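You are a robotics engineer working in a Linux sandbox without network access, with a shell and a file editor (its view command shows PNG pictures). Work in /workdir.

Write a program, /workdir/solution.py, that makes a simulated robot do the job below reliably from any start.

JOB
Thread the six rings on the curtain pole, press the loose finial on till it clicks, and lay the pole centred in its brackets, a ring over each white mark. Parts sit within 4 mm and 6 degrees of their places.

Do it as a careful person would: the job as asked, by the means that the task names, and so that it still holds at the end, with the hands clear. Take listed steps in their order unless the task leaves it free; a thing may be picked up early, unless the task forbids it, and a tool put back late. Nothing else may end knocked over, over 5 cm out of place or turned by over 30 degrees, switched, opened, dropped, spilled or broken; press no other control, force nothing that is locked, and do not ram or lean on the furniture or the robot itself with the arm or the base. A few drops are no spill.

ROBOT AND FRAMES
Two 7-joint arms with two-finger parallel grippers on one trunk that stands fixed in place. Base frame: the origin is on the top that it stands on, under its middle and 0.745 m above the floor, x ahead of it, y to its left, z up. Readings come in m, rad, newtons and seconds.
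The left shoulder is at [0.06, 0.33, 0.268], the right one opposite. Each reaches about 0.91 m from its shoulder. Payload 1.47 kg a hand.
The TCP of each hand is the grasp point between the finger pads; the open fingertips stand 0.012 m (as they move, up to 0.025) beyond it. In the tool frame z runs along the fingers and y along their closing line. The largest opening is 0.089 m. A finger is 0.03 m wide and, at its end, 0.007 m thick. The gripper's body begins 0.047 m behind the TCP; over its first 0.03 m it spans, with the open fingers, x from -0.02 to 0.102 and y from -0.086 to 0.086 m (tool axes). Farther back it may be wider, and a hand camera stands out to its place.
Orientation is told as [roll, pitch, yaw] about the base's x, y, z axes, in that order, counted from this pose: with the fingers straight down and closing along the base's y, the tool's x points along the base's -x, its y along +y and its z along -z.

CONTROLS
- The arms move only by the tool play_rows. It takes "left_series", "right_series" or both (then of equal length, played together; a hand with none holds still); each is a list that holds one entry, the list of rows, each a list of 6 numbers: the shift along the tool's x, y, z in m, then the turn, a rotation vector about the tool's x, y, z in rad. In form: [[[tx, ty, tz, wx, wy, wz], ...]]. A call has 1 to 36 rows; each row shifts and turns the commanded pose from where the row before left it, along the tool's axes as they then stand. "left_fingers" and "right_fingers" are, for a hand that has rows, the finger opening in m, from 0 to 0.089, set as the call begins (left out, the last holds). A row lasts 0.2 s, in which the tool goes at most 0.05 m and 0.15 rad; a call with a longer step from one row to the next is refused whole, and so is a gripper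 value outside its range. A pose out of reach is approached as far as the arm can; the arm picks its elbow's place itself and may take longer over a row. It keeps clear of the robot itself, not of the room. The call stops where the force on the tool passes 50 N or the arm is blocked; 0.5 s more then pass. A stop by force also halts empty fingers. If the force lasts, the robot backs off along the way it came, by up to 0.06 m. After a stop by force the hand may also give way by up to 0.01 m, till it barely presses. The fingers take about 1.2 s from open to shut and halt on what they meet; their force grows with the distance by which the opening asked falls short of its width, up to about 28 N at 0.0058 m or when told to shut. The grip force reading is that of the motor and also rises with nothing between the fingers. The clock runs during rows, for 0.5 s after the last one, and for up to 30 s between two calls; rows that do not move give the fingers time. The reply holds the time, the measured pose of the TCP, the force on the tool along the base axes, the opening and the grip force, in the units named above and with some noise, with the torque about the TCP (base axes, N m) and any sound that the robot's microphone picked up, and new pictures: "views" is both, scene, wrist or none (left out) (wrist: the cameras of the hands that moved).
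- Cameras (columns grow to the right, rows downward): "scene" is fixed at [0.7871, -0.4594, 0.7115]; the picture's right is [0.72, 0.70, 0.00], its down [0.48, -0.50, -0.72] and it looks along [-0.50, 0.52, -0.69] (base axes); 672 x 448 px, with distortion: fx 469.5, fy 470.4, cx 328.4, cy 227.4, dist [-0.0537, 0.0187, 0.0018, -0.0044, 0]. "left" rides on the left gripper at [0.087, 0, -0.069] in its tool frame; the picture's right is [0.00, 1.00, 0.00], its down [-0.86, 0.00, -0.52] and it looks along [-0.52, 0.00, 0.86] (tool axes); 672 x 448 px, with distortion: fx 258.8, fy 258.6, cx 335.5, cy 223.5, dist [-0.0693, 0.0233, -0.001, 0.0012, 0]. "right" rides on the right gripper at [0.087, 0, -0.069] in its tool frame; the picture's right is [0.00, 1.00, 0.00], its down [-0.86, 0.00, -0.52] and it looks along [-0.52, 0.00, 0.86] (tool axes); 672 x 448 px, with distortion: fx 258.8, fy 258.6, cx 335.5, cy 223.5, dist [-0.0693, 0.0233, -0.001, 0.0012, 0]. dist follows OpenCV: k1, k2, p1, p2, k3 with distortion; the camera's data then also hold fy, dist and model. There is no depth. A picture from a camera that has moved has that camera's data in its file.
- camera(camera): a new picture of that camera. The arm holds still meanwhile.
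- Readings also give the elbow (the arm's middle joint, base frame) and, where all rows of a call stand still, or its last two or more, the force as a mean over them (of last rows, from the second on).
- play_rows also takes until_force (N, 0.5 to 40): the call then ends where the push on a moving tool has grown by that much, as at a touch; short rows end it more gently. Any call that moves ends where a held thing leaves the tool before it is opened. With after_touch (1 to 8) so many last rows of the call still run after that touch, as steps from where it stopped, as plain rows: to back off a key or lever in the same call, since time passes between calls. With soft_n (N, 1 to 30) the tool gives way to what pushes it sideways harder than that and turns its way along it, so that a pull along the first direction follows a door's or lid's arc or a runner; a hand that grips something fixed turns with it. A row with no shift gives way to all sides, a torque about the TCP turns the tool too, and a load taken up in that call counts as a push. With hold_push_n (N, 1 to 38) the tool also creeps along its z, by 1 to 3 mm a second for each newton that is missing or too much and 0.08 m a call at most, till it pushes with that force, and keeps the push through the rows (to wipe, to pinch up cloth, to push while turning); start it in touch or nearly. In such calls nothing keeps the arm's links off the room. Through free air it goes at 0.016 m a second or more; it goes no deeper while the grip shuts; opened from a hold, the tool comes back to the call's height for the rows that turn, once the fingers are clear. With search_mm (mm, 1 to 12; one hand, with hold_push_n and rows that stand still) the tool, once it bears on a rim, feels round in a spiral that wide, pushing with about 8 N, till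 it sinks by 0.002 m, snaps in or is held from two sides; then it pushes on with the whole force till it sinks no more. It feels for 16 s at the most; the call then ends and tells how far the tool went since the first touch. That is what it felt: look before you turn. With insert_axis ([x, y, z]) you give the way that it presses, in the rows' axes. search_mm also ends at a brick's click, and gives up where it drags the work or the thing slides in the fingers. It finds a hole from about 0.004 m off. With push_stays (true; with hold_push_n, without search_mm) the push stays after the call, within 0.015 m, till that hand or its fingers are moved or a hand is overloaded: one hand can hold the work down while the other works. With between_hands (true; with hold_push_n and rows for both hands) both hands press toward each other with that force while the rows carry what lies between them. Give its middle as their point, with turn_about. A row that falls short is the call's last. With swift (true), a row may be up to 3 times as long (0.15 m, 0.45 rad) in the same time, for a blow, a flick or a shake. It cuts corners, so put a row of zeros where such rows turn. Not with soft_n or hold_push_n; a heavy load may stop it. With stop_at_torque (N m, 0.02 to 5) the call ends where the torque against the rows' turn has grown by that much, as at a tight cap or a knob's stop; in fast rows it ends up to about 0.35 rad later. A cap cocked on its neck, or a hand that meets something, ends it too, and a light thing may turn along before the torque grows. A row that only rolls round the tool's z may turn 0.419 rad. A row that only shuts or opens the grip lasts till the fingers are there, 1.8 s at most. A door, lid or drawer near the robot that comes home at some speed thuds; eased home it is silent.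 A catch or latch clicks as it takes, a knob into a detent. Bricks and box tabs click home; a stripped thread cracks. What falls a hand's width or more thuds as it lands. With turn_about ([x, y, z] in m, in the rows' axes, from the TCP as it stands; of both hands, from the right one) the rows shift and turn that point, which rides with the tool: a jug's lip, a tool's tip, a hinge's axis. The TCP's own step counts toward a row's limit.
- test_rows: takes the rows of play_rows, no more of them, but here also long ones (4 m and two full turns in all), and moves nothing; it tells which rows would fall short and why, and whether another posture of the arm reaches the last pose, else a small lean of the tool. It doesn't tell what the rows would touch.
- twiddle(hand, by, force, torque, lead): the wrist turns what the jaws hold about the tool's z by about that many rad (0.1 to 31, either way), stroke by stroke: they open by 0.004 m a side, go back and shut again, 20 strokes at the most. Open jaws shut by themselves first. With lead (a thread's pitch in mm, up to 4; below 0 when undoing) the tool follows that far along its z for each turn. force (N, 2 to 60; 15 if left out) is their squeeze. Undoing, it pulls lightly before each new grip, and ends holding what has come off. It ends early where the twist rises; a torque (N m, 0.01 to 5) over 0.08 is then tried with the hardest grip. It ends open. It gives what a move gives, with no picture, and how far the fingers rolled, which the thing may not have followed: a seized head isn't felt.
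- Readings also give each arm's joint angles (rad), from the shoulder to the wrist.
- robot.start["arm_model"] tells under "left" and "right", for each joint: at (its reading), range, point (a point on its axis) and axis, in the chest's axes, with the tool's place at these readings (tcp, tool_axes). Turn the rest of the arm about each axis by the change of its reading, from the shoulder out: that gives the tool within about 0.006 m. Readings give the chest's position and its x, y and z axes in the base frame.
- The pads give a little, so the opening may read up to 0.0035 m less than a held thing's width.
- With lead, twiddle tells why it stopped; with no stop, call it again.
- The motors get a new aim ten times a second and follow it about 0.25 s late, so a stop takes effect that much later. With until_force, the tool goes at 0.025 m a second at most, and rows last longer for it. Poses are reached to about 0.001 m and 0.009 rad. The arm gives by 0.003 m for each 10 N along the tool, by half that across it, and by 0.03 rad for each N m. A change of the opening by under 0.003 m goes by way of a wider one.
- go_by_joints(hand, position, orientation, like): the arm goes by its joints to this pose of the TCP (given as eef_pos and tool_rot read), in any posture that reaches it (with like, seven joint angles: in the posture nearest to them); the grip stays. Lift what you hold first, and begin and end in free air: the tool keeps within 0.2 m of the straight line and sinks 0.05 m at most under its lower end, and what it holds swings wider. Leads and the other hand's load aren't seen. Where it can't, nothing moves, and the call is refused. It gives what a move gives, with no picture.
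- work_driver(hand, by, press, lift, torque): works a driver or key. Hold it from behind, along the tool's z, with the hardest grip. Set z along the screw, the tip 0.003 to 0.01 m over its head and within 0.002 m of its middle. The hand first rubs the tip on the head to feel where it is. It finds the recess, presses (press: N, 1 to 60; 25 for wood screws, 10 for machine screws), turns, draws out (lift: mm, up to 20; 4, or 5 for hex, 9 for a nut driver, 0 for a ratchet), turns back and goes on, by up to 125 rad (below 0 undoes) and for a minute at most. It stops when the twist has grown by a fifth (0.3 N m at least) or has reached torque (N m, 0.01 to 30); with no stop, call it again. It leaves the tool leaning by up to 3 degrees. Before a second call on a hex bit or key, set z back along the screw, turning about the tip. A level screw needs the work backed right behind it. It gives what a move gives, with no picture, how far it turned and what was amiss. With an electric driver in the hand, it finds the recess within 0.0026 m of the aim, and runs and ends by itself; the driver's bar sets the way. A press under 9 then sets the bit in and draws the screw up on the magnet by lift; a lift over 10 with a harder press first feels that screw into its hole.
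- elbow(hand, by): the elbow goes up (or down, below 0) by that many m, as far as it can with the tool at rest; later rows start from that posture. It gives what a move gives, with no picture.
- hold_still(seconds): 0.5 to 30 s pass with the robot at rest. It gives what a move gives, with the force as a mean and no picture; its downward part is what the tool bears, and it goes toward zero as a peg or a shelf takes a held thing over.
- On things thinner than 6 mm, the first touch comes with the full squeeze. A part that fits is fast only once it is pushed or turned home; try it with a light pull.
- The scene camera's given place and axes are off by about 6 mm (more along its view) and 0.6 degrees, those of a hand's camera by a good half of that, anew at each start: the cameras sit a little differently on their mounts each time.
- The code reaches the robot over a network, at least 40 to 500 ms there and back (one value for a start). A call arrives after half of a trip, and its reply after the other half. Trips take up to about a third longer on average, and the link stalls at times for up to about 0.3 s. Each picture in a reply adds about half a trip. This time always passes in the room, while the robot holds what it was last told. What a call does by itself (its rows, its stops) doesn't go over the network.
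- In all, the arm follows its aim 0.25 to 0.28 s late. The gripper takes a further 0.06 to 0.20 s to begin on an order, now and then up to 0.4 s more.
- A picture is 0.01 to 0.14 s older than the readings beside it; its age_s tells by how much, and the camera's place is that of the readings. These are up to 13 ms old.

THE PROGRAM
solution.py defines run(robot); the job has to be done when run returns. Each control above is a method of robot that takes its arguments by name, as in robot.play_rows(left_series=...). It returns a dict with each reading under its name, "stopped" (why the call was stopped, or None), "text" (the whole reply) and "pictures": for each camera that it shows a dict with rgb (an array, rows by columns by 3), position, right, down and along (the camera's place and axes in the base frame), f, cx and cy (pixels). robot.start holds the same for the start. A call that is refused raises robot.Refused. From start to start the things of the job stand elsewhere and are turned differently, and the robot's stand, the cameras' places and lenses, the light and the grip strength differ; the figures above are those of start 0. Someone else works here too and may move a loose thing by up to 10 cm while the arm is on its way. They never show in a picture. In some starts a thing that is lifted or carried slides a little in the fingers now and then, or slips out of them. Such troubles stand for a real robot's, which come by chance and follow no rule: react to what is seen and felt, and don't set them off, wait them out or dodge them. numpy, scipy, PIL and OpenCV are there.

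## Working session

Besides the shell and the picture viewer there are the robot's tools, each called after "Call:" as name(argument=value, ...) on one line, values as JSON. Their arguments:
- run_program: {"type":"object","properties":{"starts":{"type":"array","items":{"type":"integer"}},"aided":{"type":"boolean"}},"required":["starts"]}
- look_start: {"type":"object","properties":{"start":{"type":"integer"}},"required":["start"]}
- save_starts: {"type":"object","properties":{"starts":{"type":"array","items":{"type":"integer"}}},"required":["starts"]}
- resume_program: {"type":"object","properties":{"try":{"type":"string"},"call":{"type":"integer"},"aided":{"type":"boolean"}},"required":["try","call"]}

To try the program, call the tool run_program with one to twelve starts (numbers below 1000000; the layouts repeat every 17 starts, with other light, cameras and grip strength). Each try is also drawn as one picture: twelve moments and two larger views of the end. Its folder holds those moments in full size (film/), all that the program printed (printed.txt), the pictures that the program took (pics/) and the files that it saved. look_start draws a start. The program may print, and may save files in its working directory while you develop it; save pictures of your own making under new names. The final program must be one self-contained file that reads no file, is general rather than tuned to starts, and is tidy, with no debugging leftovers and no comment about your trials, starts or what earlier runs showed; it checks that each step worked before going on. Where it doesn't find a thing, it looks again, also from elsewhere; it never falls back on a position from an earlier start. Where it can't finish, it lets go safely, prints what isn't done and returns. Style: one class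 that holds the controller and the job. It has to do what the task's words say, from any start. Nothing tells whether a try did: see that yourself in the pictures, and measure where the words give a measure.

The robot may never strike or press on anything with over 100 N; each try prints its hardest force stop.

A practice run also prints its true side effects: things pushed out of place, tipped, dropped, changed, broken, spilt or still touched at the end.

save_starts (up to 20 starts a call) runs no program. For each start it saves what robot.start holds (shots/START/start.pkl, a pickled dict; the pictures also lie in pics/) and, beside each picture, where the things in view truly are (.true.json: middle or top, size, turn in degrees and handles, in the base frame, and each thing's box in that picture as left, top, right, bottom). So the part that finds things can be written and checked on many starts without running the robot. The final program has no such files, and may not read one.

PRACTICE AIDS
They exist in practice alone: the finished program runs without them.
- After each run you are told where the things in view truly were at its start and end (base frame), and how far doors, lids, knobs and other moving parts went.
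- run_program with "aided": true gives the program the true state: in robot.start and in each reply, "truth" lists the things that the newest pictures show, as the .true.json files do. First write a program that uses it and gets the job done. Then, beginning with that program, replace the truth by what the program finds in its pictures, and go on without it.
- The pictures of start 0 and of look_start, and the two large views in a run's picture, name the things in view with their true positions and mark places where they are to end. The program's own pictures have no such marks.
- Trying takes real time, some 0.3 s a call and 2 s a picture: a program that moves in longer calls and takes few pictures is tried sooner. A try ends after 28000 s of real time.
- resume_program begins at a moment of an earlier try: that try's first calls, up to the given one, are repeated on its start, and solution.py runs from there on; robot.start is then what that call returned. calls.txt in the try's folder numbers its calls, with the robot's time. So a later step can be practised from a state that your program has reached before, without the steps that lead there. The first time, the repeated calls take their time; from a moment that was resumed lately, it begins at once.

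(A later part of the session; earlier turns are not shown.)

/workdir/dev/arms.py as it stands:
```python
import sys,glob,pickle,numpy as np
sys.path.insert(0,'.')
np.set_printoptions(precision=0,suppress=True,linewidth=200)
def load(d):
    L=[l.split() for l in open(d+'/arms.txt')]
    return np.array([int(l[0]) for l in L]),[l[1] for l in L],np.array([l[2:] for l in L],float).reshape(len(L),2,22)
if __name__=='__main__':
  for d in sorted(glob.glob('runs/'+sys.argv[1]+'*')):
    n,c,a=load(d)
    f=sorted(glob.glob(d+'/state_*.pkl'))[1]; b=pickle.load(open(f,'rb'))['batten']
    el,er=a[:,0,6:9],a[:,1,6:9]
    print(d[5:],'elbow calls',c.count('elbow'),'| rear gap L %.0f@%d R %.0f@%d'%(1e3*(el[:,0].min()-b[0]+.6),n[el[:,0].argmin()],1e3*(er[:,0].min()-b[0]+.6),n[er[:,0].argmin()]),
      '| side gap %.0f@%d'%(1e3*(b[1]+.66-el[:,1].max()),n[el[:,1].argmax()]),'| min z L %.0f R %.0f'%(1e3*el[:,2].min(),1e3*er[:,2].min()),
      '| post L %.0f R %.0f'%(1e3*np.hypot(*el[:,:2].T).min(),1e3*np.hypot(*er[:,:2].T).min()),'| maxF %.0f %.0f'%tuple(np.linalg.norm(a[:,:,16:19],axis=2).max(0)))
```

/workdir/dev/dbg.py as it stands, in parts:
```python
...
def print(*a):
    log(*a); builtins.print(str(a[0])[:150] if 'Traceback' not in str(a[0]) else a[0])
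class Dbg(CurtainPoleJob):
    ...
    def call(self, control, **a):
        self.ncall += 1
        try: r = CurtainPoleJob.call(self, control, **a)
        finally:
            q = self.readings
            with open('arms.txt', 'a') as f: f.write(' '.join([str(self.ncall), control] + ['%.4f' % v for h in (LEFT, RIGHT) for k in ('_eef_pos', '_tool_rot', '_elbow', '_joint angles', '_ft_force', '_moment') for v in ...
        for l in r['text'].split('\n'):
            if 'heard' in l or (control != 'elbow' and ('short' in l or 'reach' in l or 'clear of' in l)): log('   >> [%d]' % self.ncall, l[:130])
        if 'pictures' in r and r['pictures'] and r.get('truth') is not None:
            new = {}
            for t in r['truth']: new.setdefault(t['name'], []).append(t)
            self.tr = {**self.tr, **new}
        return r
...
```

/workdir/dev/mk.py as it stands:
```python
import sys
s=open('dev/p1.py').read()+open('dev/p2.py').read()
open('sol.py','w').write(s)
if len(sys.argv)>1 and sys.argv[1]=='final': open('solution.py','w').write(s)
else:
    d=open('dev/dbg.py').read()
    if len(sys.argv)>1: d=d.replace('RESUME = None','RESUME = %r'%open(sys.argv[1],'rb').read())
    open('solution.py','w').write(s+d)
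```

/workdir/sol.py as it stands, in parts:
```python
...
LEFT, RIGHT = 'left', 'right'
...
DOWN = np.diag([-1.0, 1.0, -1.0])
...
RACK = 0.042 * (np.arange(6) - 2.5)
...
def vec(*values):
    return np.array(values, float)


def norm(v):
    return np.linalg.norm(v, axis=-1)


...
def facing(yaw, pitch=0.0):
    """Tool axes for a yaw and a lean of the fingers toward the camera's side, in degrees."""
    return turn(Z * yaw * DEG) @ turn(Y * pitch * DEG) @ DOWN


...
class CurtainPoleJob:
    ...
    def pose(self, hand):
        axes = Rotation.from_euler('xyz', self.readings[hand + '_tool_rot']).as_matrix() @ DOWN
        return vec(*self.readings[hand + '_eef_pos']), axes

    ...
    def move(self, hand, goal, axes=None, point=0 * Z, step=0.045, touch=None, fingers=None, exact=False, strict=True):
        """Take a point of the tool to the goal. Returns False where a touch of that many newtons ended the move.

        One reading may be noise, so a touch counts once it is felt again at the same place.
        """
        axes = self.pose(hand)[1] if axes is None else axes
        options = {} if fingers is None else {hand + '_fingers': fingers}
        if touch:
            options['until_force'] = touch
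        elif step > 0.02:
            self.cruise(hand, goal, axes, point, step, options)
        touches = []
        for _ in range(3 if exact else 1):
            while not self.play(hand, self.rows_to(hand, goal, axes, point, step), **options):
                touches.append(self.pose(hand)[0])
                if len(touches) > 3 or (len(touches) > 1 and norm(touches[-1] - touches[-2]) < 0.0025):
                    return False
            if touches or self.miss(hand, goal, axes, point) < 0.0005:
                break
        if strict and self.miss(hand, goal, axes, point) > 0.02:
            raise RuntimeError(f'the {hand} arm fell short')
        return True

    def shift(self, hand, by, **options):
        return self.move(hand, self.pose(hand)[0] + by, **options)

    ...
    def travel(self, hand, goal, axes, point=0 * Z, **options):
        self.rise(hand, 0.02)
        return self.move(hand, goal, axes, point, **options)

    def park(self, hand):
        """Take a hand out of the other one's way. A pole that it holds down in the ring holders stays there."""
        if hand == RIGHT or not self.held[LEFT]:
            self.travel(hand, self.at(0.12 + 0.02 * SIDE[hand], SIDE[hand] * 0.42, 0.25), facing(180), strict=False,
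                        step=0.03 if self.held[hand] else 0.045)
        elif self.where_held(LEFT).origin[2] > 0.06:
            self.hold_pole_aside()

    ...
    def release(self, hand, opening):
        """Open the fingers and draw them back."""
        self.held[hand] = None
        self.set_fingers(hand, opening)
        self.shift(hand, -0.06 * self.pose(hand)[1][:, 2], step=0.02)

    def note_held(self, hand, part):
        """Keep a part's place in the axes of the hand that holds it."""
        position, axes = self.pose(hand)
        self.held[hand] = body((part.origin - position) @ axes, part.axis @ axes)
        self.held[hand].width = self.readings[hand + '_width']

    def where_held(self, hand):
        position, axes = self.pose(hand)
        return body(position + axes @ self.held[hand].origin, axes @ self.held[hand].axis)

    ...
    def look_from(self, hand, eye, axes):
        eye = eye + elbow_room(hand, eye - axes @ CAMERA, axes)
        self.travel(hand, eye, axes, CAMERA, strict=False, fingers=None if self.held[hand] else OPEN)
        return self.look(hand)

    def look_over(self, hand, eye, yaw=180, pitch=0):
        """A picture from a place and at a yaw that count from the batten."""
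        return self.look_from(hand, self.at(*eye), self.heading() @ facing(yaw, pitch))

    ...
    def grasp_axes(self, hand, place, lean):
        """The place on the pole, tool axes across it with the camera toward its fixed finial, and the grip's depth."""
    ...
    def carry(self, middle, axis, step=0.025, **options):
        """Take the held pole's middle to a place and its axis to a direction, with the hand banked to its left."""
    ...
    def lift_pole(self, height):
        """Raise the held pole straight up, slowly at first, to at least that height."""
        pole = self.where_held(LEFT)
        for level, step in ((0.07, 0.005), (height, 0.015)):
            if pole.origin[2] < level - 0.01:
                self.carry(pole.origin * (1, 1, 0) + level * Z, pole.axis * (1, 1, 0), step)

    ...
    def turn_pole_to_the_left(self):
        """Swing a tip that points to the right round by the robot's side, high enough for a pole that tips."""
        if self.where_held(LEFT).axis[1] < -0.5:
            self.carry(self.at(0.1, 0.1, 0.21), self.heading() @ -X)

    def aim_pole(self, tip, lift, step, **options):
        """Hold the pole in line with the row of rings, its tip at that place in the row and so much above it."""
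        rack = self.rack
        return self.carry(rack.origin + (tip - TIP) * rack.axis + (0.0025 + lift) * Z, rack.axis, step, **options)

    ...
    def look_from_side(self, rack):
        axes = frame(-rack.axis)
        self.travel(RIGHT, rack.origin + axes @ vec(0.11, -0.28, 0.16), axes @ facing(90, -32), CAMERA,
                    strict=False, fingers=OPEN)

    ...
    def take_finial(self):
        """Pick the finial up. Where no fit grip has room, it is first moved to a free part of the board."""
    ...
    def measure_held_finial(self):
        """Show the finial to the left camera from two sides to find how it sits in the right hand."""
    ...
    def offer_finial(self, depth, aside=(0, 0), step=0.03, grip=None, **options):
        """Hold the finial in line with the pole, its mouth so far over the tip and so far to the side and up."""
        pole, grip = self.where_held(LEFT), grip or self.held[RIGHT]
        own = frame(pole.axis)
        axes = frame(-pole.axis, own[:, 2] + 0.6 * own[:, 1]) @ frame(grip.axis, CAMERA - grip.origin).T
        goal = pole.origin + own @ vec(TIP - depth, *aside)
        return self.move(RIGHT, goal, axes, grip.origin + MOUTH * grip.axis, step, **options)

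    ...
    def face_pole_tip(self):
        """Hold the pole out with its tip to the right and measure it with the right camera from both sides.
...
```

View /workdir/tmp/j1.png

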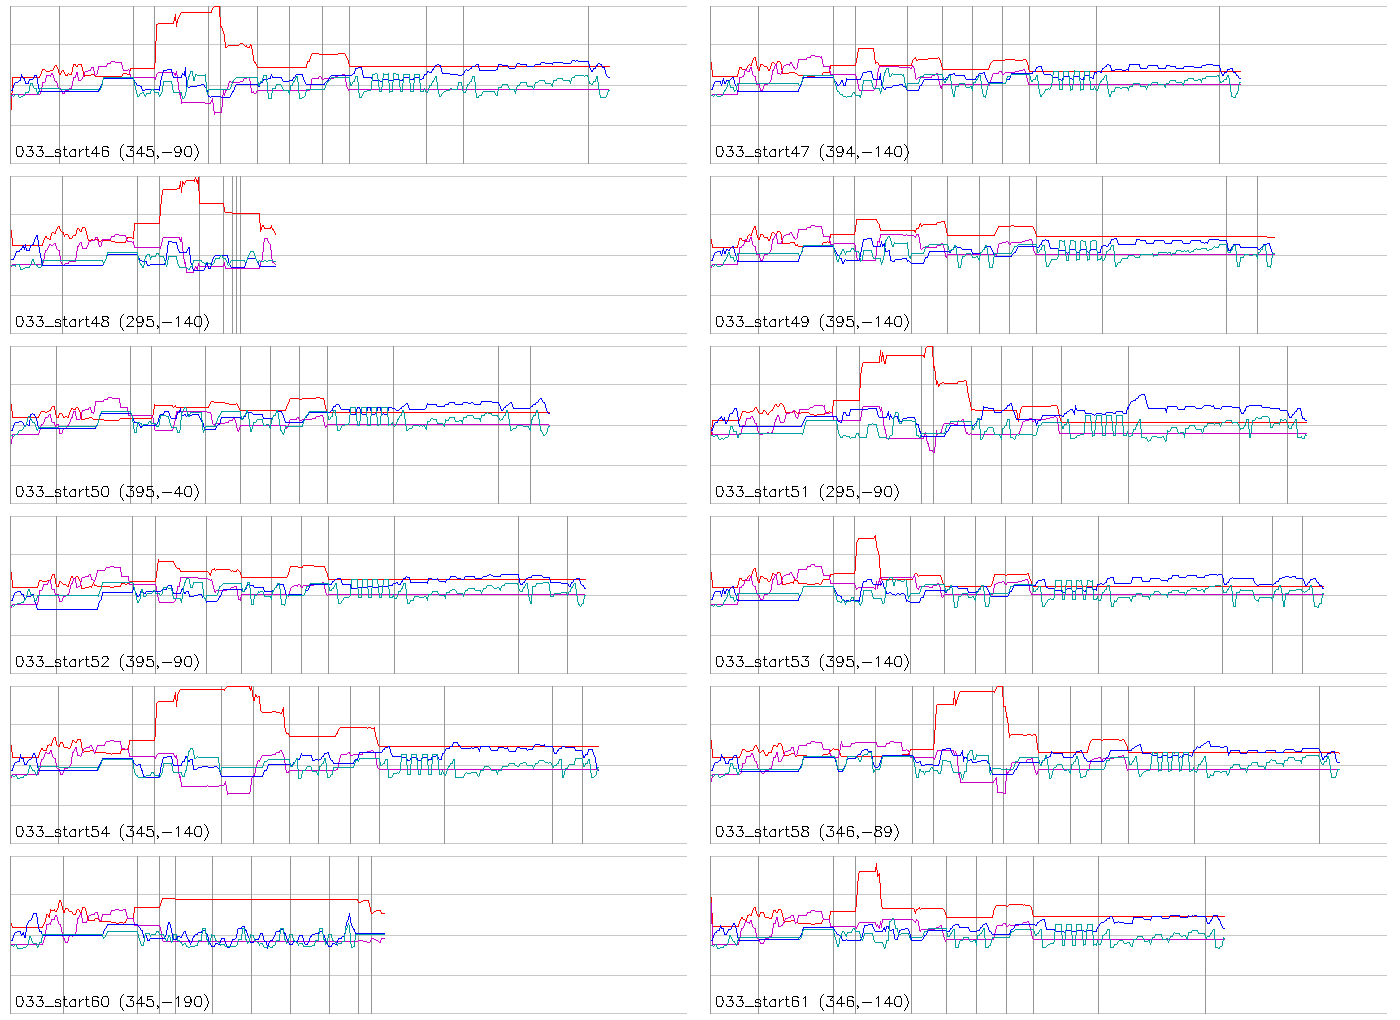

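```bash
cd /workdir && cat > dev/kin.py <<'E'
import sys,pickle,glob,numpy as np
sys.path.insert(0,'dev'); sys.path.insert(0,'.')
from scipy.spatial.transform import Rotation as Ro
from arms import load
M=pickle.load(open('shots/0/start.pkl','rb'))['arm_model']
CH=np.array([0,0,.268]); DOWN=np.diag([-1.,1,-1])
def rot(a,t):
    K=np.array([[0,-a[2],a[1]],[a[2],0,-a[0]],[-a[1],a[0],0]]); return np.eye(3)+np.sin(t)*K+(1-np.cos(t))*K@K
MM={h:(np.array(m['at']),np.array(m['axis'])/np.linalg.norm(m['axis'],axis=1)[:,None],np.array(m['point'])+CH,np.array(m['tcp'])+CH,np.array(m['tool_axes']).T) for h,m in M.items()}
def fk(h,q):
    at,ax,pt,tcp,T=MM[h]; R=np.eye(3); t=np.zeros(3); A=[];P=[]
    for i in range(7):
        A.append(R@ax[i]); P.append(R@pt[i]+t)
        r=rot(ax[i],q[i]-at[i]); t=t+R@(pt[i]-r@pt[i]); R=R@r
    p=R@tcp+t; A=np.array(A);P=np.array(P)
    return p,R@T,np.vstack([np.cross(A,p-P).T,A.T]),P
def track(h,q,poses,lam=1e-4,W=np.ones(7),k=0,rest=None,it=2):
    out=[]
    for p,R in poses:
        for _ in range(it):
            p0,R0,J,_=fk(h,q); e=np.r_[p-p0,Ro.from_matrix(R@R0.T).as_rotvec()]
            Jw=J*W; Ji=Jw.T@np.linalg.inv(Jw@Jw.T+lam*np.eye(6)); dq=W*(Ji@e)
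            if k: dq=dq+k*(np.eye(7)-np.linalg.pinv(J)@J)@(rest-q)
            q=np.clip(q+dq,*np.array(M[h]['range']).T)
        out.append(q)
    return np.array(out)
def pose(a): return a[:3],Ro.from_euler('xyz',a[3:6]).as_matrix()@DOWN
def line(a,b,n=20):
    v=Ro.from_matrix(b[1]@a[1].T).as_rotvec()
    return [(a[0]+(b[0]-a[0])*s,Ro.from_rotvec(v*s).as_matrix()@a[1]) for s in np.arange(1,n+1)/n]
if __name__=='__main__':
    for d in ('033_start48','033_start60','033_start46'):
        n,c,a=load('runs/'+d)
        for i in range(60,170):
            A,B=a[i-1,0],a[i,0]
            if c[i]=='play_rows' and np.abs(A[9:16]-B[9:16]).max()>.15:
                q=track('left',A[9:16],line(pose(A),pose(B)))[-1]
                print(d,n[i],np.degrees(A[9:16]),'->',np.degrees(B[9:16]),'model',np.degrees(q), 'fk err %.1f'%(1e3*np.linalg.norm(fk('left',B[9:16])[0]-B[:3])))
E
python3 dev/kin.py
```

```text
033_start48 68 [ 36.  39.  20. 105.  20.  18. -59.] -> [ 35.  26.  19. 103.  18.  32. -53.] model [ 36.  26.  18. 103.  18.  32. -53.] fk err 1.1
033_start48 69 [ 35.  26.  19. 103.  18.  32. -53.] -> [ 30.  19.   9. 114.  19.  22. -38.] model [ 31.  19.   9. 114.  20.  22. -38.] fk err 0.2
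033_start48 70 [ 30.  19.   9. 114.  19.  22. -38.] -> [ 33.  22.  -8. 111.  14.  20. -16.] model [ 32.  22.  -7. 112.  13.  20. -15.] fk err 0.3
033_start48 71 [ 33.  22.  -8. 111.  14.  20. -16.] -> [ 32.  35. -23.  94.  12.  26.   6.] model [ 32.  35. -23.  94.  13.  26.   6.] fk err 0.7
033_start48 78 [ 32.  35. -22.  94.  12.  26.   6.] -> [ 29.  42. -19.  96.  14.  17.   5.] model [ 29.  42. -19.  96.  15.  18.   5.] fk err 0.7
033_start48 90 [ 28.  44. -17.  98.  15.  13.   5.] -> [ 39.  30. -21. 126.  15.  -0.   8.] model [ 39.  30. -21. 126.  15.   0.   7.] fk err 0.3
033_start48 96 [ 37.  29. -20. 126.  15.   1.   7.] -> [ 71.  16. -43. 154.  20. -10.  12.] model [ 71.  16. -42. 154.  21. -10.  11.] fk err 0.4
033_start48 116 [ 71.  16. -43. 154.  20. -10.  12.] -> [104.  15. -75. 154.  26.  -2.   7.] model [104.  15. -75. 154.  26.  -2.   7.] fk err 0.4
033_start48 117 [104.  15. -75. 154.  26.  -2.   7.] -> [ 145.   35. -124.  146.   36.   32.   -4.] model [ 147.   34. -125.  146.   33.   31.   -2.] fk err 0.1
033_start48 132 [ 165.   30. -144.  147.   14.   33.   11.] -> [ 141.   38. -111.  136.    8.   54.   49.] model [ 143.   35. -113.  136.    4.   53.   52.] fk err 0.9
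033_start48 134 [ 165.   19. -131.  135.  -19.   56.   70.] -> [ 158.  -20. -110.  114.  -35.   94.  114.] model [ 166.  -15. -120.  114.  -31.   91.  111.] fk err 0.5
033_start48 136 [ 163.  -16. -117.  114.  -32.   92.  112.] -> [ 166.  -38. -119.  100.  -24.  107.  139.] model [ 172.  -33. -127.  101.  -20.  105.  134.] fk err 0.7
033_start48 144 [ 174.  -26. -130.   96.  -16.  111.  131.] -> [ 160.  -31. -103.  105.  -47.  112.  103.] model [ 170.  -20. -120.  106.  -40.  104.   96.] fk err 0.9
033_start48 146 [ 173.  -19. -123.  106.  -39.  104.   94.] -> [114. -25. -65. 130. -66.  85.  66.] model [ 164.   16. -129.  133.  -38.   58.   48.] fk err 0.5
033_start48 166 [100. -16. -55. 131. -60.  77.  62.] -> [ 94. -31. -53. 135. -61.  69.  65.] model [ 95. -32. -54. 135. -62.  70.  65.] fk err 0.3
033_start60 68 [ 36.  51.  19.  83.   9.  27. -51.] -> [ 36.  40.  20.  82.   9.  39. -47.] model [ 36.  40.  19.  82.   9.  38. -47.] fk err 1.0
033_start60 69 [ 36.  40.  20.  82.   9.  39. -47.] -> [ 31.  32.  10.  95.  11.  28. -31.] model [ 31.  32.   9.  95.  12.  28. -31.] fk err 0.5
033_start60 70 [ 31.  32.  10.  95.  11.  28. -31.] -> [ 31.  34.  -5.  93.   9.  25. -10.] model [ 31.  34.  -5.  93.  10.  25. -10.] fk err 0.2
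033_start60 71 [ 31.  34.  -5.  93.   9.  25. -10.] -> [ 30.  47. -20.  74.  10.  35.  12.] model [ 29.  47. -19.  74.   9.  34.  13.] fk err 0.4
033_start60 90 [ 27.  56. -17.  72.  11.  31.  12.] -> [ 37.  37. -20. 107.  10.  16.  15.] model [ 37.  37. -20. 107.  10.  16.  14.] fk err 0.6
033_start60 96 [ 36.  38. -19. 106.  10.  17.  14.] -> [ 60.  21. -34. 138.   6.   4.  24.] model [ 60.  21. -34. 138.   4.   4.  26.] fk err 0.6
033_start60 116 [ 60.  21. -34. 138.   6.   4.  24.] -> [ 69.  15. -44. 138.   0.  10.  27.] model [ 69.  15. -44. 138.   1.  10.  27.] fk err 0.6
033_start60 117 [ 69.  15. -44. 138.   0.  10.  27.] -> [ 82. -10. -56. 129. -29.  38.  45.] model [ 80. -10. -55. 130. -28.  38.  45.] fk err 1.1
033_start46 65 [ 24.  39.  24. 105.  17.  20. -64.] -> [ 24.  26.  23. 103.  18.  34. -60.] model [ 23.  27.  25. 103.  17.  34. -59.] fk err 0.7
033_start46 66 [ 24.  26.  23. 103.  18.  34. -60.] -> [ 19.  22.  14. 111.  20.  25. -45.] model [ 20.  22.  13. 111.  20.  25. -45.] fk err 0.6
033_start46 67 [ 19.  22.  14. 111.  20.  25. -45.] -> [ 20.  26.  -1. 104.  14.  23. -24.] model [ 20.  26.  -1. 104.  15.  23. -24.] fk err 1.2
033_start46 68 [ 20.  26.  -1. 104.  14.  23. -24.] -> [ 20.  41. -16.  82.  12.  30.   2.] model [ 20.  41. -17.  82.  12.  30.   1.] fk err 1.6
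033_start46 87 [ 19.  50. -14.  86.  16.  17.  -1.] -> [ 25.  33. -15. 117.  17.   3.  -1.] model [ 25.  33. -15. 117.  17.   3.  -2.] fk err 0.6
033_start46 93 [ 24.  33. -14. 117.  17.   3.  -2.] -> [ 36.  17. -18. 148.  19. -11.  -0.] model [ 36.  17. -18. 148.  20. -11.  -1.] fk err 0.8
033_start46 112 [ 36.  17. -19. 148.  19. -11.  -0.] -> [ 60.  12. -43. 149.  22.  -4.  -2.] model [ 60.  12. -42. 149.  22.  -4.  -2.] fk err 1.0
033_start46 113 [ 60.  12. -43. 149.  22.  -4.  -2.] -> [ 136.   24. -124.  142.   30.   27.   -9.] model [ 136.   24. -124.  142.   29.   27.   -9.] fk err 0.5
033_start46 128 [ 157.   21. -145.  142.   13.   29.    3.] -> [ 131.   31. -110.  135.    1.   47.   47.] model [ 133.   28. -112.  135.   -3.   47.   50.] fk err 0.6
033_start46 130 [ 147.   17. -123.  134.  -18.   49.   62.] -> [ 153.  -21. -113.  112.  -41.   92.  108.] model [ 154.  -21. -114.  112.  -40.   92.  108.] fk err 0.5
033_start46 132 [ 158.  -18. -119.  113.  -38.   90.  106.] -> [ 163.  -40. -121.   96.  -30.  109.  132.] model [ 168.  -35. -130.   96.  -26.  107.  128.] fk err 0.1
033_start46 157 [ 171.  -30. -132.   91.  -22.  114.  124.] -> [175. -65. -89.  81. -70. 138. 116.] model [ 175.  -46. -111.   83.  -54.  123.  108.] fk err 0.5
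033_start46 162 [175. -61. -94.  81. -67. 135. 114.] -> [131. -61. -74. 122. -96. 111.  60.] model [132. -62. -74. 122. -97. 111.  60.] fk err 1.0
033_start46 165 [116.  -9. -86. 123. -62.  64.  52.] -> [110. -23. -62. 135. -75.  62.  50.] model [110. -23. -62. 135. -75.  62.  50.] fk err 0.6
033_start46 167 [ 83. -13. -40. 136. -66.  50.  46.] -> [ 87. -11. -33. 138. -72.  34.  38.] model [ 90. -11. -36. 138. -72.  35.  39.] fk err 0.3
033_start46 168 [ 87. -11. -33. 138. -72.  34.  38.] -> [ 89.   1. -31. 132. -67.  12.  21.] model [ 91.   1. -33. 132. -67.  12.  21.] fk err 0.4
033_start46 169 [ 89.   1. -31. 132. -67.  12.  21.] -> [ 88.   7. -32. 130. -82.   7.  37.] model [ 89.   7. -32. 130. -82.   7.  38.] fk err 0.7
```

```bash
cd /workdir
cat > dev/mock.py <<'E'
import sys; sys.path.insert(0,'dev'); sys.path.insert(0,'.')
from kin import *
import importlib, sol as S
from sol import *
np.set_printoptions(precision=0,suppress=True,linewidth=200)
LAY=[(.295,-.09),(.295,-.14),(.345,-.09),(.345,-.14),(.345,-.19),(.395,-.04),(.395,-.09),(.395,-.14)]
def ik(h,p,R,like):
    q=np.array(like,float); p0,R0,_,_=fk(h,q)
    return track(h,q,line((p0,R0),(p,R),40))[-1]
class Mock:
    class Refused(Exception): pass
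    def __init__(s,ql,qr):
        s.q={'left':np.array(ql),'right':np.array(qr)}; s.w={'left':.089,'right':.089}; s.trace=[]; s.tag=''; s.start=s.reply(); s.t=0; s.job=None
    def reply(s):
        r={'stopped':None,'text':''}
        for h,q in s.q.items():
            p,R,_,P=fk(h,q); r[h+'_eef_pos']=p; r[h+'_tool_rot']=Ro.from_matrix(R@DOWN).as_euler('xyz'); r[h+'_elbow']=P[3]; r[h+'_joint angles']=q; r[h+'_width']=s.w[h]
        return r
    def note(s):
        j=s.job; s.trace.append((s.tag,s.q['left'].copy(),s.q['right'].copy(),None if j is None or j.held['left'] is None else (j.held['left'].origin.copy(),j.held['left'].axis.copy(),j.capped),
                                 None if j is None or j.held['right'] is None else j.held['right'].origin.copy(), s.t))
    def play_rows(s,**a):
        for h in s.q:
            if h+'_fingers' in a: s.w[h]=max(a[h+'_fingers'],.016 if h=='left' else .034)
            if h+'_series' in a:
                p,R,_,_=fk(h,s.q[h])
                for row in a[h+'_series'][0]:
                    p1=p+R@row[:3]; R1=R@Ro.from_rotvec(row[3:]).as_matrix()
                    s.q[h]=track(h,s.q[h],line((p,R),(p1,R1),3),it=1)[-1]; s.q[h]=track(h,s.q[h],[(p1,R1)],it=1)[-1]; p,R=p1,R1; s.t+=.2; s.note()
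        s.t+=.8
        return s.reply()
    def elbow(s,hand,by):
        q=s.q[hand]; goal=fk(hand,q)[:2]
        for _ in range(40):
            _,_,J,P=fk(hand,q); n=np.linalg.svd(J)[2][-1]
            g=(fk(hand,q+.01*n)[3][3,2]-P[3,2])/.01
            if abs(g)<.012: break
            q=track(hand,q+.04*np.sign(g)*n,[goal])[-1]; s.q[hand]=q; s.note()
        s.t+=1.2
        return s.reply()
def seg(a,b,n=12): return a+(b-a)*np.linspace(0,1,n)[:,None]
def arm_balls(h,q):
    p,R,_,P=fk(h,q)
    pts=[seg(P[1],P[3],6),seg(P[3],P[5],8),seg(P[6],p-.09*R[:,2],5)]; rad=[np.full(6,.06),np.full(8,.06),np.full(5,.05)]
    body=np.array([(x,y,-.062) for x in (0,.04,.085) for y in ((-.066,0,.066) if x==0 else (0,))]+[(0,y,z) for y in (-.035,.035) for z in (-.03,0)])
    pts.append(p+body@R.T); rad.append(np.full(len(body),.025))
    return np.vstack(pts),np.concatenate(rad)
def report(m,b,name=''):
    tags=[]; 
    for t in m.trace:
        if t[0] not in tags: tags.append(t[0])
    for tag in tags:
        T=[t for t in m.trace if t[0]==tag]; ql=np.array([t[1] for t in T]); qr=np.array([t[2] for t in T])
        el=np.array([fk('left',q)[3][3] for q in ql]); er=np.array([fk('right',q)[3][3] for q in qr])
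        aa=[9];pr=[9];post=[9];base=[9];com=[-9];fx=[-9];fz=[0]
        for _,a,c,held,fin,_ in T[::2]:
            (A,ra),(B,rb)=arm_balls('left',a),arm_balls('right',c)
            aa.append((np.linalg.norm(A[:,None]-B,axis=2)-ra[:,None]-rb).min()); post.append(min((np.hypot(*A[:,:2].T)-ra).min(),(np.hypot(*B[:,:2].T)-rb).min()))
            if held:
                p,R,_,_=fk('left',a); o,ax=p+R@held[0],R@held[1]; P=seg(o-.24*ax,o+(.24 if held[2] else .21)*ax,24)
                pr.append((np.linalg.norm(P[:,None]-B,axis=2)-rb-.02).min()); base.append(min(np.hypot(*(P[:,:2]-c).T).min() for c in ((.06,.33),(.06,-.33),(0,0)))); com.append(o[0]-b[0])
            if fin is not None:
                p,R,_,_=fk('right',c); fx.append((p+R@fin)[0]-b[0]); fz.append((p+R@fin)[2])
        d=np.degrees
        print('%-9s %-10s %3.0fs Lj1 %4.0f..%4.0f j2 %3.0f j7 %4.0f..%4.0f | Rj1 %4.0f..%4.0f j7 %4.0f..%4.0f | side %3.0f rear %3.0f %3.0f post %3.0f arms %4.0f pole-R %4.0f pole-base %4.0f mid x %4.0f fin x %4.0f z %3.0f'%(name,tag,T[-1][5]-T[0][5],d(ql[:,0].min()),d(ql[:,0].max()),d(ql[:,1].min()),d(ql[:,6].min()),d(ql[:,6].max()),
          d(qr[:,0].min()),d(qr[:,0].max()),d(qr[:,6].min()),d(qr[:,6].max()),1e3*(b[1]+.66-el[:,1].max()),1e3*(el[:,0].min()-b[0]+.6),1e3*(er[:,0].min()-b[0]+.6),1e3*min(post),1e3*min(aa),min(999,1e3*min(pr)),min(999,1e3*min(base)),max(-99,1e3*max(com)),max(-99,1e3*max(fx)),1e3*max(fz)))
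class Job(CurtainPoleJob):
    def look(self,c): return None
    def measure_held_pole(self,v):
        self.pole=self.where_held(LEFT); return self.pole
def threaded(b,lean=28):
    """state at the end of spearing"""
    ql=ik('left',vec(b[0]+.14,b[1]+.42,.25),facing(180),[0,0,0,2.1,0,1.2,0]); qr=ik('right',vec(b[0]+.1,b[1]-.42,.25),facing(180),[0,0,0,2.1,0,1.2,0])
    m=Mock(ql,qr); j=Job(m); m.job=j; j.batten=vec(*b,0); j.mounts={1:1}
    j.rack=body(j.at(.05,.33,.0305),-X); j.pole=body(j.at(.136,0,.037),Y); m.tag='take'
    j.look_over(LEFT,(.05,.33,.23),270); j.look_over(LEFT,(.19,.31,.23)); j.look_over(LEFT,(.246,.03,.27)); j.look_over(LEFT,(.136,.03,.31))
    spot,axes,depth=j.grasp_axes(LEFT,-.07,lean); j.travel(LEFT,spot+.05*Z,axes,(depth+.05)*Z,fingers=0); j.move(LEFT,spot,axes,depth*Z,step=.02); j.note_held(LEFT,j.pole)
    j.shift(LEFT,.113*Z,step=.012); m.tag='thread'
    j.aim_pole(RACK[0]-.025,.11,.025); j.look_from_side(j.rack); j.aim_pole(RACK[0]-.025,0,.015); j.aim_pole(RACK[5]+.034,0,.015); j.ring_places=np.linspace(-.035,.175,6)
    return m,j
E
cat > dev/t42.py <<'E'
import sys; sys.path.insert(0,'dev')
from mock import *
S.fit_held_finial=lambda own,v,g:g; S.seen_from=lambda *a:None; S.without=lambda *a:None; S.contrast=lambda *a:[1]
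def one(b,fin=(.1,-.3)):
    m,j=threaded(b)
    def find(): j.finial=body(j.at(*fin,.048),-Z); j.look_from(RIGHT,j.at(fin[0]+.1,fin[1]-.07,.21),facing(180))
    j.find_finial=find
    try:
        m.tag='pick'; j.take_finial(); m.tag='show'; j.measure_held_finial(); m.tag='face'; j.face_pole_tip(); m.tag='press'; j.offer_finial(-.04); j.offer_finial(.018,step=.01)
        j.capped=True; j.release(RIGHT,.06); j.park(RIGHT); m.tag='swing'
        j.lift_pole(.21); j.turn_pole_to_the_left(); j.carry(j.at(0,0,.21),Y); j.carry(j.at(0,0,.17),Y,.015); m.tag='lay'; j.carry(j.at(0,.03,.075),Y,.015); j.release(LEFT,.034); j.park(LEFT)
    except RuntimeError as e: print('ERR',m.tag,e)
    return m
if __name__=='__main__':
    from multiprocessing import Pool
    L=[LAY[int(k)] for k in sys.argv[1:]] or LAY
    import io,contextlib
    def f(b):
        o=io.StringIO()
        with contextlib.redirect_stdout(o): report(one(b),b,'%d,%d'%(b[0]*1e3,b[1]*1e3))
        return o.getvalue()
    with Pool(4) as P: print('\n'.join(P.map(f,L)))
E
nproc; python3 dev/mk.py; time OMP_NUM_THREADS=1 python3 dev/t42.py 1 2 4 5
```

```text
2
ERR swing the left arm fell short
295,-140  take        29s Lj1    1..  33 j2 -21 j7  -39.. 119 | Rj1  -14.. -14 j7  -30.. -30 | side 193 rear 306 341 post 181 arms  204 pole-R  135 pole-base  371 mid x  136 fin x  -99 z   0
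295,-140  thread      21s Lj1   14..  70 j2  16 j7  -51..  13 | Rj1  -14..  10 j7  -30..  93 | side 261 rear 438 316 post 207 arms   79 pole-R  128 pole-base  202 mid x  390 fin x  -99 z   0
295,-140  pick        15s Lj1   70..  70 j2  16 j7   12..  12 | Rj1  -16..   8 j7  -26..  88 | side 289 rear 438 333 post 207 arms  101 pole-R  195 pole-base  202 mid x  121 fin x  100 z  88
295,-140  show        18s Lj1   73.. 149 j2  14 j7   -3..  11 | Rj1  -14..  32 j7  -34..  20 | side 283 rear 251 287 post 151 arms   73 pole-R  109 pole-base  194 mid x  121 fin x  100 z 140
295,-140  face        27s Lj1  149.. 175 j2 -31 j7   -3.. 133 | Rj1   -9..  28 j7 -136..  19 | side 213 rear 251 252 post 151 arms   94 pole-R   39 pole-base  194 mid x  114 fin x  115 z 180
295,-140  press       12s Lj1  175.. 175 j2 -31 j7  133.. 133 | Rj1  -35..  -3 j7 -136.. -35 | side 213 rear 549 283 post 243 arms  200 pole-R  -10 pole-base  306 mid x   70 fin x   70 z 165
295,-140  swing        9s Lj1  174.. 175 j2 -59 j7   81.. 132 | Rj1  -35.. -35 j7  -35.. -35 | side 213 rear 526 354 post 266 arms  329 pole-R  216 pole-base  221 mid x  160 fin x  -99 z   0

ERR swing the left arm fell short
345,-90   take        23s Lj1    0..  25 j2 -17 j7  -50.. 112 | Rj1  -11.. -11 j7  -23.. -23 | side 242 rear 279 315 post 210 arms  204 pole-R  135 pole-base  421 mid x  136 fin x  -99 z   0
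345,-90   thread      21s Lj1    8..  37 j2  17 j7  -60..   1 | Rj1  -11..  18 j7  -23.. 100 | side 299 rear 430 306 post 255 arms   79 pole-R  128 pole-base  216 mid x  390 fin x  -99 z   0
345,-90   pick        15s Lj1   37..  37 j2  17 j7   -1..  -1 | Rj1  -12..  15 j7  -18..  95 | side 305 rear 430 321 post 257 arms  101 pole-R  195 pole-base  216 mid x  121 fin x  100 z  88
345,-90   show        18s Lj1   39.. 139 j2  10 j7  -10..   2 | Rj1   -9..  27 j7  -28..  26 | side 302 rear 257 297 post 165 arms   73 pole-R  109 pole-base  206 mid x  121 fin x  100 z 140
345,-90   face        27s Lj1  139.. 175 j2 -32 j7  -10.. 124 | Rj1   -1..  26 j7 -131..  24 | side 250 rear 257 232 post 165 arms   94 pole-R   39 pole-base  206 mid x  110 fin x  115 z 180
345,-90   press       12s Lj1  175.. 175 j2 -32 j7  124.. 124 | Rj1  -25..   4 j7 -132.. -25 | side 258 rear 504 250 post 258 arms  200 pole-R  -10 pole-base  355 mid x   70 fin x   70 z 165
345,-90   swing        8s Lj1  175.. 175 j2 -52 j7   74.. 124 | Rj1  -25.. -25 j7  -25.. -25 | side 258 rear 486 319 post 275 arms  299 pole-R  247 pole-base  227 mid x  120 fin x  -99 z   0

ERR face the left arm fell short
345,-190  take        27s Lj1    7..  39 j2  -9 j7  -41.. 129 | Rj1  -17.. -17 j7  -36.. -36 | side 149 rear 315 360 post 198 arms  204 pole-R  135 pole-base  421 mid x  136 fin x  -99 z   0
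345,-190  thread      21s Lj1   27..  67 j2  24 j7  -50..  16 | Rj1  -17..  12 j7  -36..  87 | side 251 rear 406 327 post 189 arms   79 pole-R  128 pole-base  273 mid x  390 fin x  -99 z   0
345,-190  pick        15s Lj1   67..  67 j2  24 j7   16..  16 | Rj1  -17..  10 j7  -31..  82 | side 272 rear 406 343 post 189 arms  101 pole-R  195 pole-base  273 mid x  121 fin x  100 z  88
345,-190  show        18s Lj1   68.. 142 j2  15 j7   13..  21 | Rj1  -13..  26 j7  -41..  14 | side 231 rear 268 284 post 171 arms   73 pole-R  109 pole-base  265 mid x  121 fin x  100 z 140
345,-190  face        12s Lj1  142.. 175 j2 -55 j7   13.. 144 | Rj1    4..  23 j7  -26..  12 | side 146 rear 268 282 post 171 arms   94 pole-R  129 pole-base  241 mid x  110 fin x   83 z 150

395,-40   take        23s Lj1   -2..  24 j2  -9 j7  -64.. 106 | Rj1   -8..  -8 j7  -16.. -16 | side 287 rear 270 296 post 234 arms  204 pole-R  135 pole-base  474 mid x  136 fin x  -99 z   0
395,-40   thread      21s Lj1    7..  18 j2  20 j7  -68..  -4 | Rj1   -8..  25 j7  -16.. 106 | side 324 rear 413 295 post 258 arms   77 pole-R  128 pole-base  249 mid x  390 fin x  -99 z   0
395,-40   pick        15s Lj1   14..  14 j2  20 j7  -15.. -15 | Rj1   -8..  23 j7  -10.. 101 | side 324 rear 413 314 post 262 arms  101 pole-R  195 pole-base  249 mid x  121 fin x  100 z  88
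395,-40   show        18s Lj1   16..  48 j2 -13 j7  -15..  21 | Rj1   -3..  27 j7  -17..  35 | side 249 rear 272 306 post 250 arms   73 pole-R  109 pole-base  238 mid x  121 fin x  100 z 140
395,-40   face        23s Lj1   40..  46 j2 -13 j7   21..  98 | Rj1    6..  25 j7 -127..  32 | side 249 rear 272 234 post 242 arms   94 pole-R   40 pole-base  238 mid x  110 fin x  115 z 180
395,-40   press       12s Lj1   40..  40 j2  31 j7   98..  98 | Rj1  -11..  11 j7 -127.. -16 | side 399 rear 427 232 post 248 arms  200 pole-R  -10 pole-base  405 mid x   70 fin x   70 z 165
395,-40   swing       14s Lj1   39..  53 j2  -2 j7   13..  98 | Rj1  -11.. -11 j7  -16.. -16 | side 319 rear 292 296 post 198 arms  235 pole-R  132 pole-base  243 mid x  100 fin x  -99 z   0
395,-40   lay         10s Lj1   30..  52 j2 -15 j7   -6..  93 | Rj1  -11.. -11 j7  -16.. -16 | side 259 rear 254 296 post 207 arms  245 pole-R  158 pole-base  339 mid x    0 fin x  -99 z   0

real	0m2.578s
user	0m4.563s
sys	0m0.087s
```

```bash
cd /workdir && sed -n 1,60p runs/033_start58/log.txt | cut -c1-200; grep -h "threaded" runs/033*/log.txt runs/027*/log.txt | cut -c1-200
```

```text
[7 14s]    off right [ 1.6 -3.8 -3.5] [0.188, -0.483, 0.504, 2.443, 0.248, 1.143, 0.538]
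[38 56s] survey [345.7 -89.4   3.8] {'left': array([-2.4,  1.4, -8.5, -4.4,  4.4,  2.9]), 'right': array([-0.6, -0.2,  1.5,  0.2,  2.7,  1.4])} {'right': array([-18.4,  -4. ], dtype=float32), 'left': 
[47 67s] rack [ 48.7 329.7  30.5] [-1000.     -4.3     0. ] [86.8 69.5 92.7 79.1 69.7 69.5]
[53 75s]    off left [-3.1  5.  -2.9] [0.822, 0.155, 0.063, 1.822, -0.009, 1.166, 0.883]
[54 75s] pole [136.1  -0.5  37.2] err [0.9 0.  0.1] tilt 90.0/90 yaw 90.3/180.0 0.69 0.89
[63 88s] round ('left', -0.07, 28) 0.74
[64 90s]     shut left 15.4
[65 93s]   aim (np.float64(-0.13), 0.11, 0.025) 
[74 106s]  held pole tip moved [-0.6  0.8 -0. ] err [0.7 0.2 1.8] tilt 90.1/90 yaw -179.8/-90.0 0.65
[74 106s]   aim (np.float64(-0.13), 0.035, 0.015) 
[77 108s]  held pole tip moved [-0.4 -0.4  1.1] err [ 0.3 -0.4  1.7] tilt 90.0/90 yaw -179.8/-90.0 0.75
[77 108s]   aim (np.float64(-0.1299525074408069), 0, 0.008) [67.9 60.6 72.9 66.8 52.2 76.8]
[80 113s]   aim (np.float64(-0.12000000000000001), 0, 0.005) [67.9 60.6 72.9 66.8 52.2 76.8]
[83 114s]  held pole tip moved [0.8 0.2 0.2] err [1.1 0.1 1.6] tilt 90.0/90 yaw -179.7/-90.0 0.73
[83 114s]   aim (np.float64(-0.1207266080455465), 0, 0.008) [66.3 59.9 73.4 59.  53.7 73.6]
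[86 118s]   aim (np.float64(-0.006000000000000002), 0, 0.005) [66.3 59.9 73.4 59.  53.7 73.6]
[89 123s]  held pole tip moved [-0.4 -0.8 -0.2] err [1.  0.2 1.3] tilt 89.9/90 yaw -179.7/-91.0 0.75
[89 123s]   aim (np.float64(-0.007573104651634216), 0, 0.008) [65.1 60.7 74.3 68.4 61.4 57. ]
[92 126s]   aim (np.float64(0.139), 0, 0.005) [65.1 60.7 74.3 68.4 61.4 57. ]
[96 136s]    touch left [ 8.3 -0.  -0.1] [0.7, 1.2, -1.5] [0.01, 0.01, -0.01]
Setback: the pole met a ring.
[99 143s]   aim (np.float64(-0.13), 0, 0.005) [65.1 60.7 74.3 68.4 61.4 57. ]
[101 155s]   aim (np.float64(-0.13), 0.11, 0.025) [65.1 60.7 74.3 68.4 61.4 57. ]
[108 163s]  held pole tip moved [1.3 0.2 6.8] err [1.1 0.1 1.3] tilt 87.6/88 yaw -179.8/-102.0 0.66
[108 163s]   aim (np.float64(-0.13), 0.035, 0.015) [65.1 60.7 74.3 68.4 61.4 57. ]
[111 165s]   aim (np.float64(-0.13), 0, 0.005) [70.3 46.2 70.7 14.9 34.3 69.4]
   >> [119] right hand out of reach, approached as far as the arm can: row 2 (row 2: the arm would meet the other arm; short by 0.007 m and 0.
[119 180s]    off right [ 29.7 -13.4  34.8] [0.62, 0.417, 0.447, 1.627, -0.194, 1.143, 2.082]
[123 182s] rack [ 50.6 331.2  30.5] [-999.9  -10.2    0. ] [61.1 52.1 66.3 50.3 50.2 62.9]
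Setback: the rings were no longer where they had been.
[127 189s]    off right [ 3.1 -0.7  3.9] [-0.105, -0.159, -0.307, 2.129, -0.051, 1.159, -0.387]
[127 189s]   aim (np.float64(-0.13), 0, 0.005) [70.3 46.2 70.7 14.9 34.3 69.4]
[128 190s]   aim (np.float64(-0.13), 0.11, 0.025) [70.3 46.2 70.7 14.9 34.3 69.4]
[135 199s]  held pole tip moved [-0.4  0.2 -0.1] err [1.1 0.2 1.6] tilt 89.9/90 yaw -179.3/-90.0 0.65
[135 199s]   aim (np.float64(-0.13), 0.035, 0.015) [70.3 46.2 70.7 14.9 34.3 69.4]
[138 201s]  held pole tip moved [-0.1 -0.2  0.7] err [0.3 0.5 2.6] tilt 90.1/90 yaw -179.3/-89.0 0.76
[138 201s]   aim (np.float64(-0.131022515829717), 0, 0.008) [43.7 66.2 66.4 50.7 58.1 79.5]
[141 205s]   aim (np.float64(-0.12000000000000001), 0, 0.005) [43.7 66.2 66.4 50.7 58.1 79.5]
[144 207s]  held pole tip moved [-0.1  0.3 -0.1] err [-0.  -0.1  2. ] tilt 89.9/90 yaw -179.2/-90.0 0.73
[144 207s]   aim (np.float64(-0.1197088015066766), 0, 0.008) [45.8 67.4 61.3 47.1 57.  68.1]
[147 210s]   aim (np.float64(-0.006000000000000002), 0, 0.005) [45.8 67.4 61.3 47.1 57.  68.1]
[150 216s]  held pole tip moved [-0.  -0.4  0.5] err [ 1.  -0.3  2. ] tilt 89.7/90 yaw -179.1/-91.0 0.72
[150 216s]   aim (np.float64(-0.00568164648994382), 0, 0.008) [35.9 61.7 61.6 65.9 53.8 61.3]
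[153 219s]   aim (np.float64(0.139), 0, 0.005) [35.9 61.7 61.6 65.9 53.8 61.3]
[156 226s]  held pole tip moved [ 0.2 -0.2 -1.3] err [ 0.6 -0.1  1.4] tilt 89.9/90 yaw -179.6/-91.0 0.73
[156 226s] threaded [-31.7  10.3  52.3  94.3 136.3 178.3] [36.1 53.3 56.3 44.6 59.2 51.6] [3.3 3.2 3.1 3.1 3.  2.9]
[163 236s]    off right [ 1.9 -0.4  3.7] [-0.03, -0.246, -0.291, 2.548, -0.098, 0.829, -0.248]
[164 236s] finial [  47.3 -285.    48.9] err [1.  0.5 0.9] tilt 0.0/0 0.77 0.77
[171 247s]     shut right 33.1
[172 248s] finial grip [  0.   0. 165.] [ 0.  0. 10.] 0.034 True 1.01
[179 262s]    off right [-0.8 -0.4 -5.1] [0.593, 0.159, 0.133, 2.225, 0.784, 0.529, -0.538]
[185 267s]  held finial at [-2.6  0.3 10.9] [ 2.6  0.9 57.2] moved [-1.6  0.3  1.1] [ 3.   0.9 -0.1] err [-0.2 -0.  -0.2] tilt 28.0/29
[187 272s]    off right [-1.4 -2.5 -3.3] [0.377, -0.298, -0.264, 2.557, -0.103, 0.869, -0.157]
[204 296s]  held pole tip moved [-1.3 -0.9  0.5] err [-0.6 -0.2  1.8] tilt 90.0/90 yaw -89.6/-179.0 0.25
[210 308s]    touch right [-0.7 -1.9  0.3] [-0.6, -0.3, -0.4] [0.02, 0.01, -0.01]
[210 308s]   depth 16.9 False [-0.6, -0.3, -0.4]
   >> [211] heard: snap
[212 313s]    touch right [ 0.2 -2.9 -0.8] [0.2, -0.2, -1.5] [-0.06, 0.02, -0.03]
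[212 313s]   depth 17.9 True [0.2, -0.2, -1.5]
   >> [221] left hand out of reach, approached as far as the arm can: row 8 (row 8: joint 1 at its end (1 is at the shoulder); short by 0.012 
[95 137s] threaded [-34.3   7.7  49.7  91.7 133.7 175.7] [60.3 57.2 65.6 52.6 49.7 44.7] [0.5 0.4 0.3 0.2 0.3 0.3]
[95 131s] threaded [-35.   7.  49.  91. 133. 175.] [60.4 52.5 65.7 52.1 56.7 65. ] [3.7 3.5 3.3 3.1 2.8 2.6]
[98 139s] threaded [-34.8   7.2  49.2  91.2 133.2 175.2] [61.6 51.3 70.9 48.3 36.9 41.5] [3.3 2.9 2.6 2.2 1.9 1.6]
[95 131s] threaded [-35.3   6.7  48.7  90.7 132.7 174.7] [54.7 42.4 73.9 54.8 47.4 50.7] [2.2 2.1 1.9 1.8 1.6 1.5]
[93 135s] threaded [-34.4   7.6  49.6  91.6 133.6 175.6] [61.4 54.  71.1 58.9 51.4 56.1] [1.6 1.7 1.8 1.9 2.  2.1]
[97 167s] threaded [-34.5   7.5  49.5  91.5 133.5 175.5] [63.9 55.4 74.4 72.8 67.2 66. ] [0.5 0.4 0.4 0.5 0.7 0.8]
[94 147s] threaded [-36.3   5.7  47.7  89.7 131.7 173.7] [59.5 57.1 69.6 55.5 67.9 59. ] [1.7 1.7 1.7 1.7 1.8 1.9]
[95 147s] threaded [-35.4   6.6  48.6  90.6 132.6 174.6] [52.1 47.8 64.9 54.8 69.7 57.3] [2.9 3.  3.1 3.2 3.4 3.5]
[94 177s] threaded [-34.6   7.4  49.4  91.4 133.4 175.4] [52.5 50.1 58.2 36.  41.5 45.6] [3.1 3.2 3.2 3.3 3.4 3.5]
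[156 226s] threaded [-31.7  10.3  52.3  94.3 136.3 178.3] [36.1 53.3 56.3 44.6 59.2 51.6] [3.3 3.2 3.1 3.1 3.  2.9]
[98 166s] threaded [-35.1   6.9  48.9  90.9 132.9 174.9] [59.9 54.  72.5 59.  33.9 53.8] [1.6 1.6 1.6 1.6 1.7 1.7]
[95 138s] threaded [-33.8   8.2  50.2  92.2 134.2 176.2] [56.9 49.6 73.1 57.5 64.2 60.1] [4.4 4.1 3.8 3.5 3.3 3. ]
[97 135s] threaded [-34.1   7.9  49.9  91.9 133.9 175.9] [61.9 57.  78.8 46.  53.9 53.6] [1.8 1.8 1.7 1.7 1.7 1.6]
[129 213s] threaded [-33.9   8.1  50.1  92.1 134.1 176.1] [65.1 52.8 65.4 43.4 67.7 58.3] [0.4 0.1 0.2 0.5 0.7 1. ]
[94 135s] threaded [-34.3   7.7  49.7  91.7 133.7 175.7] [58.1 50.8 69.  55.2 59.7 64.7] [3.4 3.6 3.7 3.9 4.1 4.2]
[95 136s] threaded [-34.2   7.8  49.8  91.8 133.8 175.8] [54.9 49.1 61.  40.1 58.5 54.2] [3.  2.9 2.9 2.8 2.7 2.7]
[94 153s] threaded [-33.7   8.3  50.3  92.3 134.3 176.3] [58.2 51.9 70.2 62.9 44.4 53.3] [2.4 2.4 2.4 2.5 2.6 2.8]
[96 162s] threaded [-35.3   6.7  48.7  90.7 132.7 174.7] [56.8 45.3 74.5 50.3 37.3 38.8] [2.9 2.8 2.8 2.8 2.8 2.8]
[95 135s] threaded [-34.8   7.2  49.2  91.2 133.2 175.2] [62.4 60.5 77.7 58.5 49.6 55.8] [1.  1.1 1.3 1.4 1.6 1.7]
[94 163s] threaded [-33.8   8.2  50.2  92.2 134.2 176.2] [61.  46.5 64.2 40.5 52.4 52.2] [2.5 2.6 2.7 2.8 3.  3.1]
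[96 158s] threaded [-33.4   8.6  50.6  92.6 134.6 176.6] [53.3 55.2 62.1 31.9 46.2 85.8] [4.3 4.3 4.4 4.5 4.5 4.6]
[100 151s] threaded [-34.5   7.5  49.5  91.5 133.5 175.5] [49.2 42.8 69.6 49.1 46.4 47.9] [1.4 1.5 1.6 1.8 1.9 2. ]
[94 130s] threaded [-33.6   8.4  50.4  92.4 134.4 176.4] [67.7 54.4 74.8 68.1 57.5 58. ] [2.9 2.9 2.8 2.7 2.6 2.6]
[99 182s] threaded [-35.1   6.9  48.9  90.9 132.9 174.9] [55.  50.4 69.8 56.6 66.3 55.8] [4.1 3.9 3.6 3.4 3.1 2.9]
```

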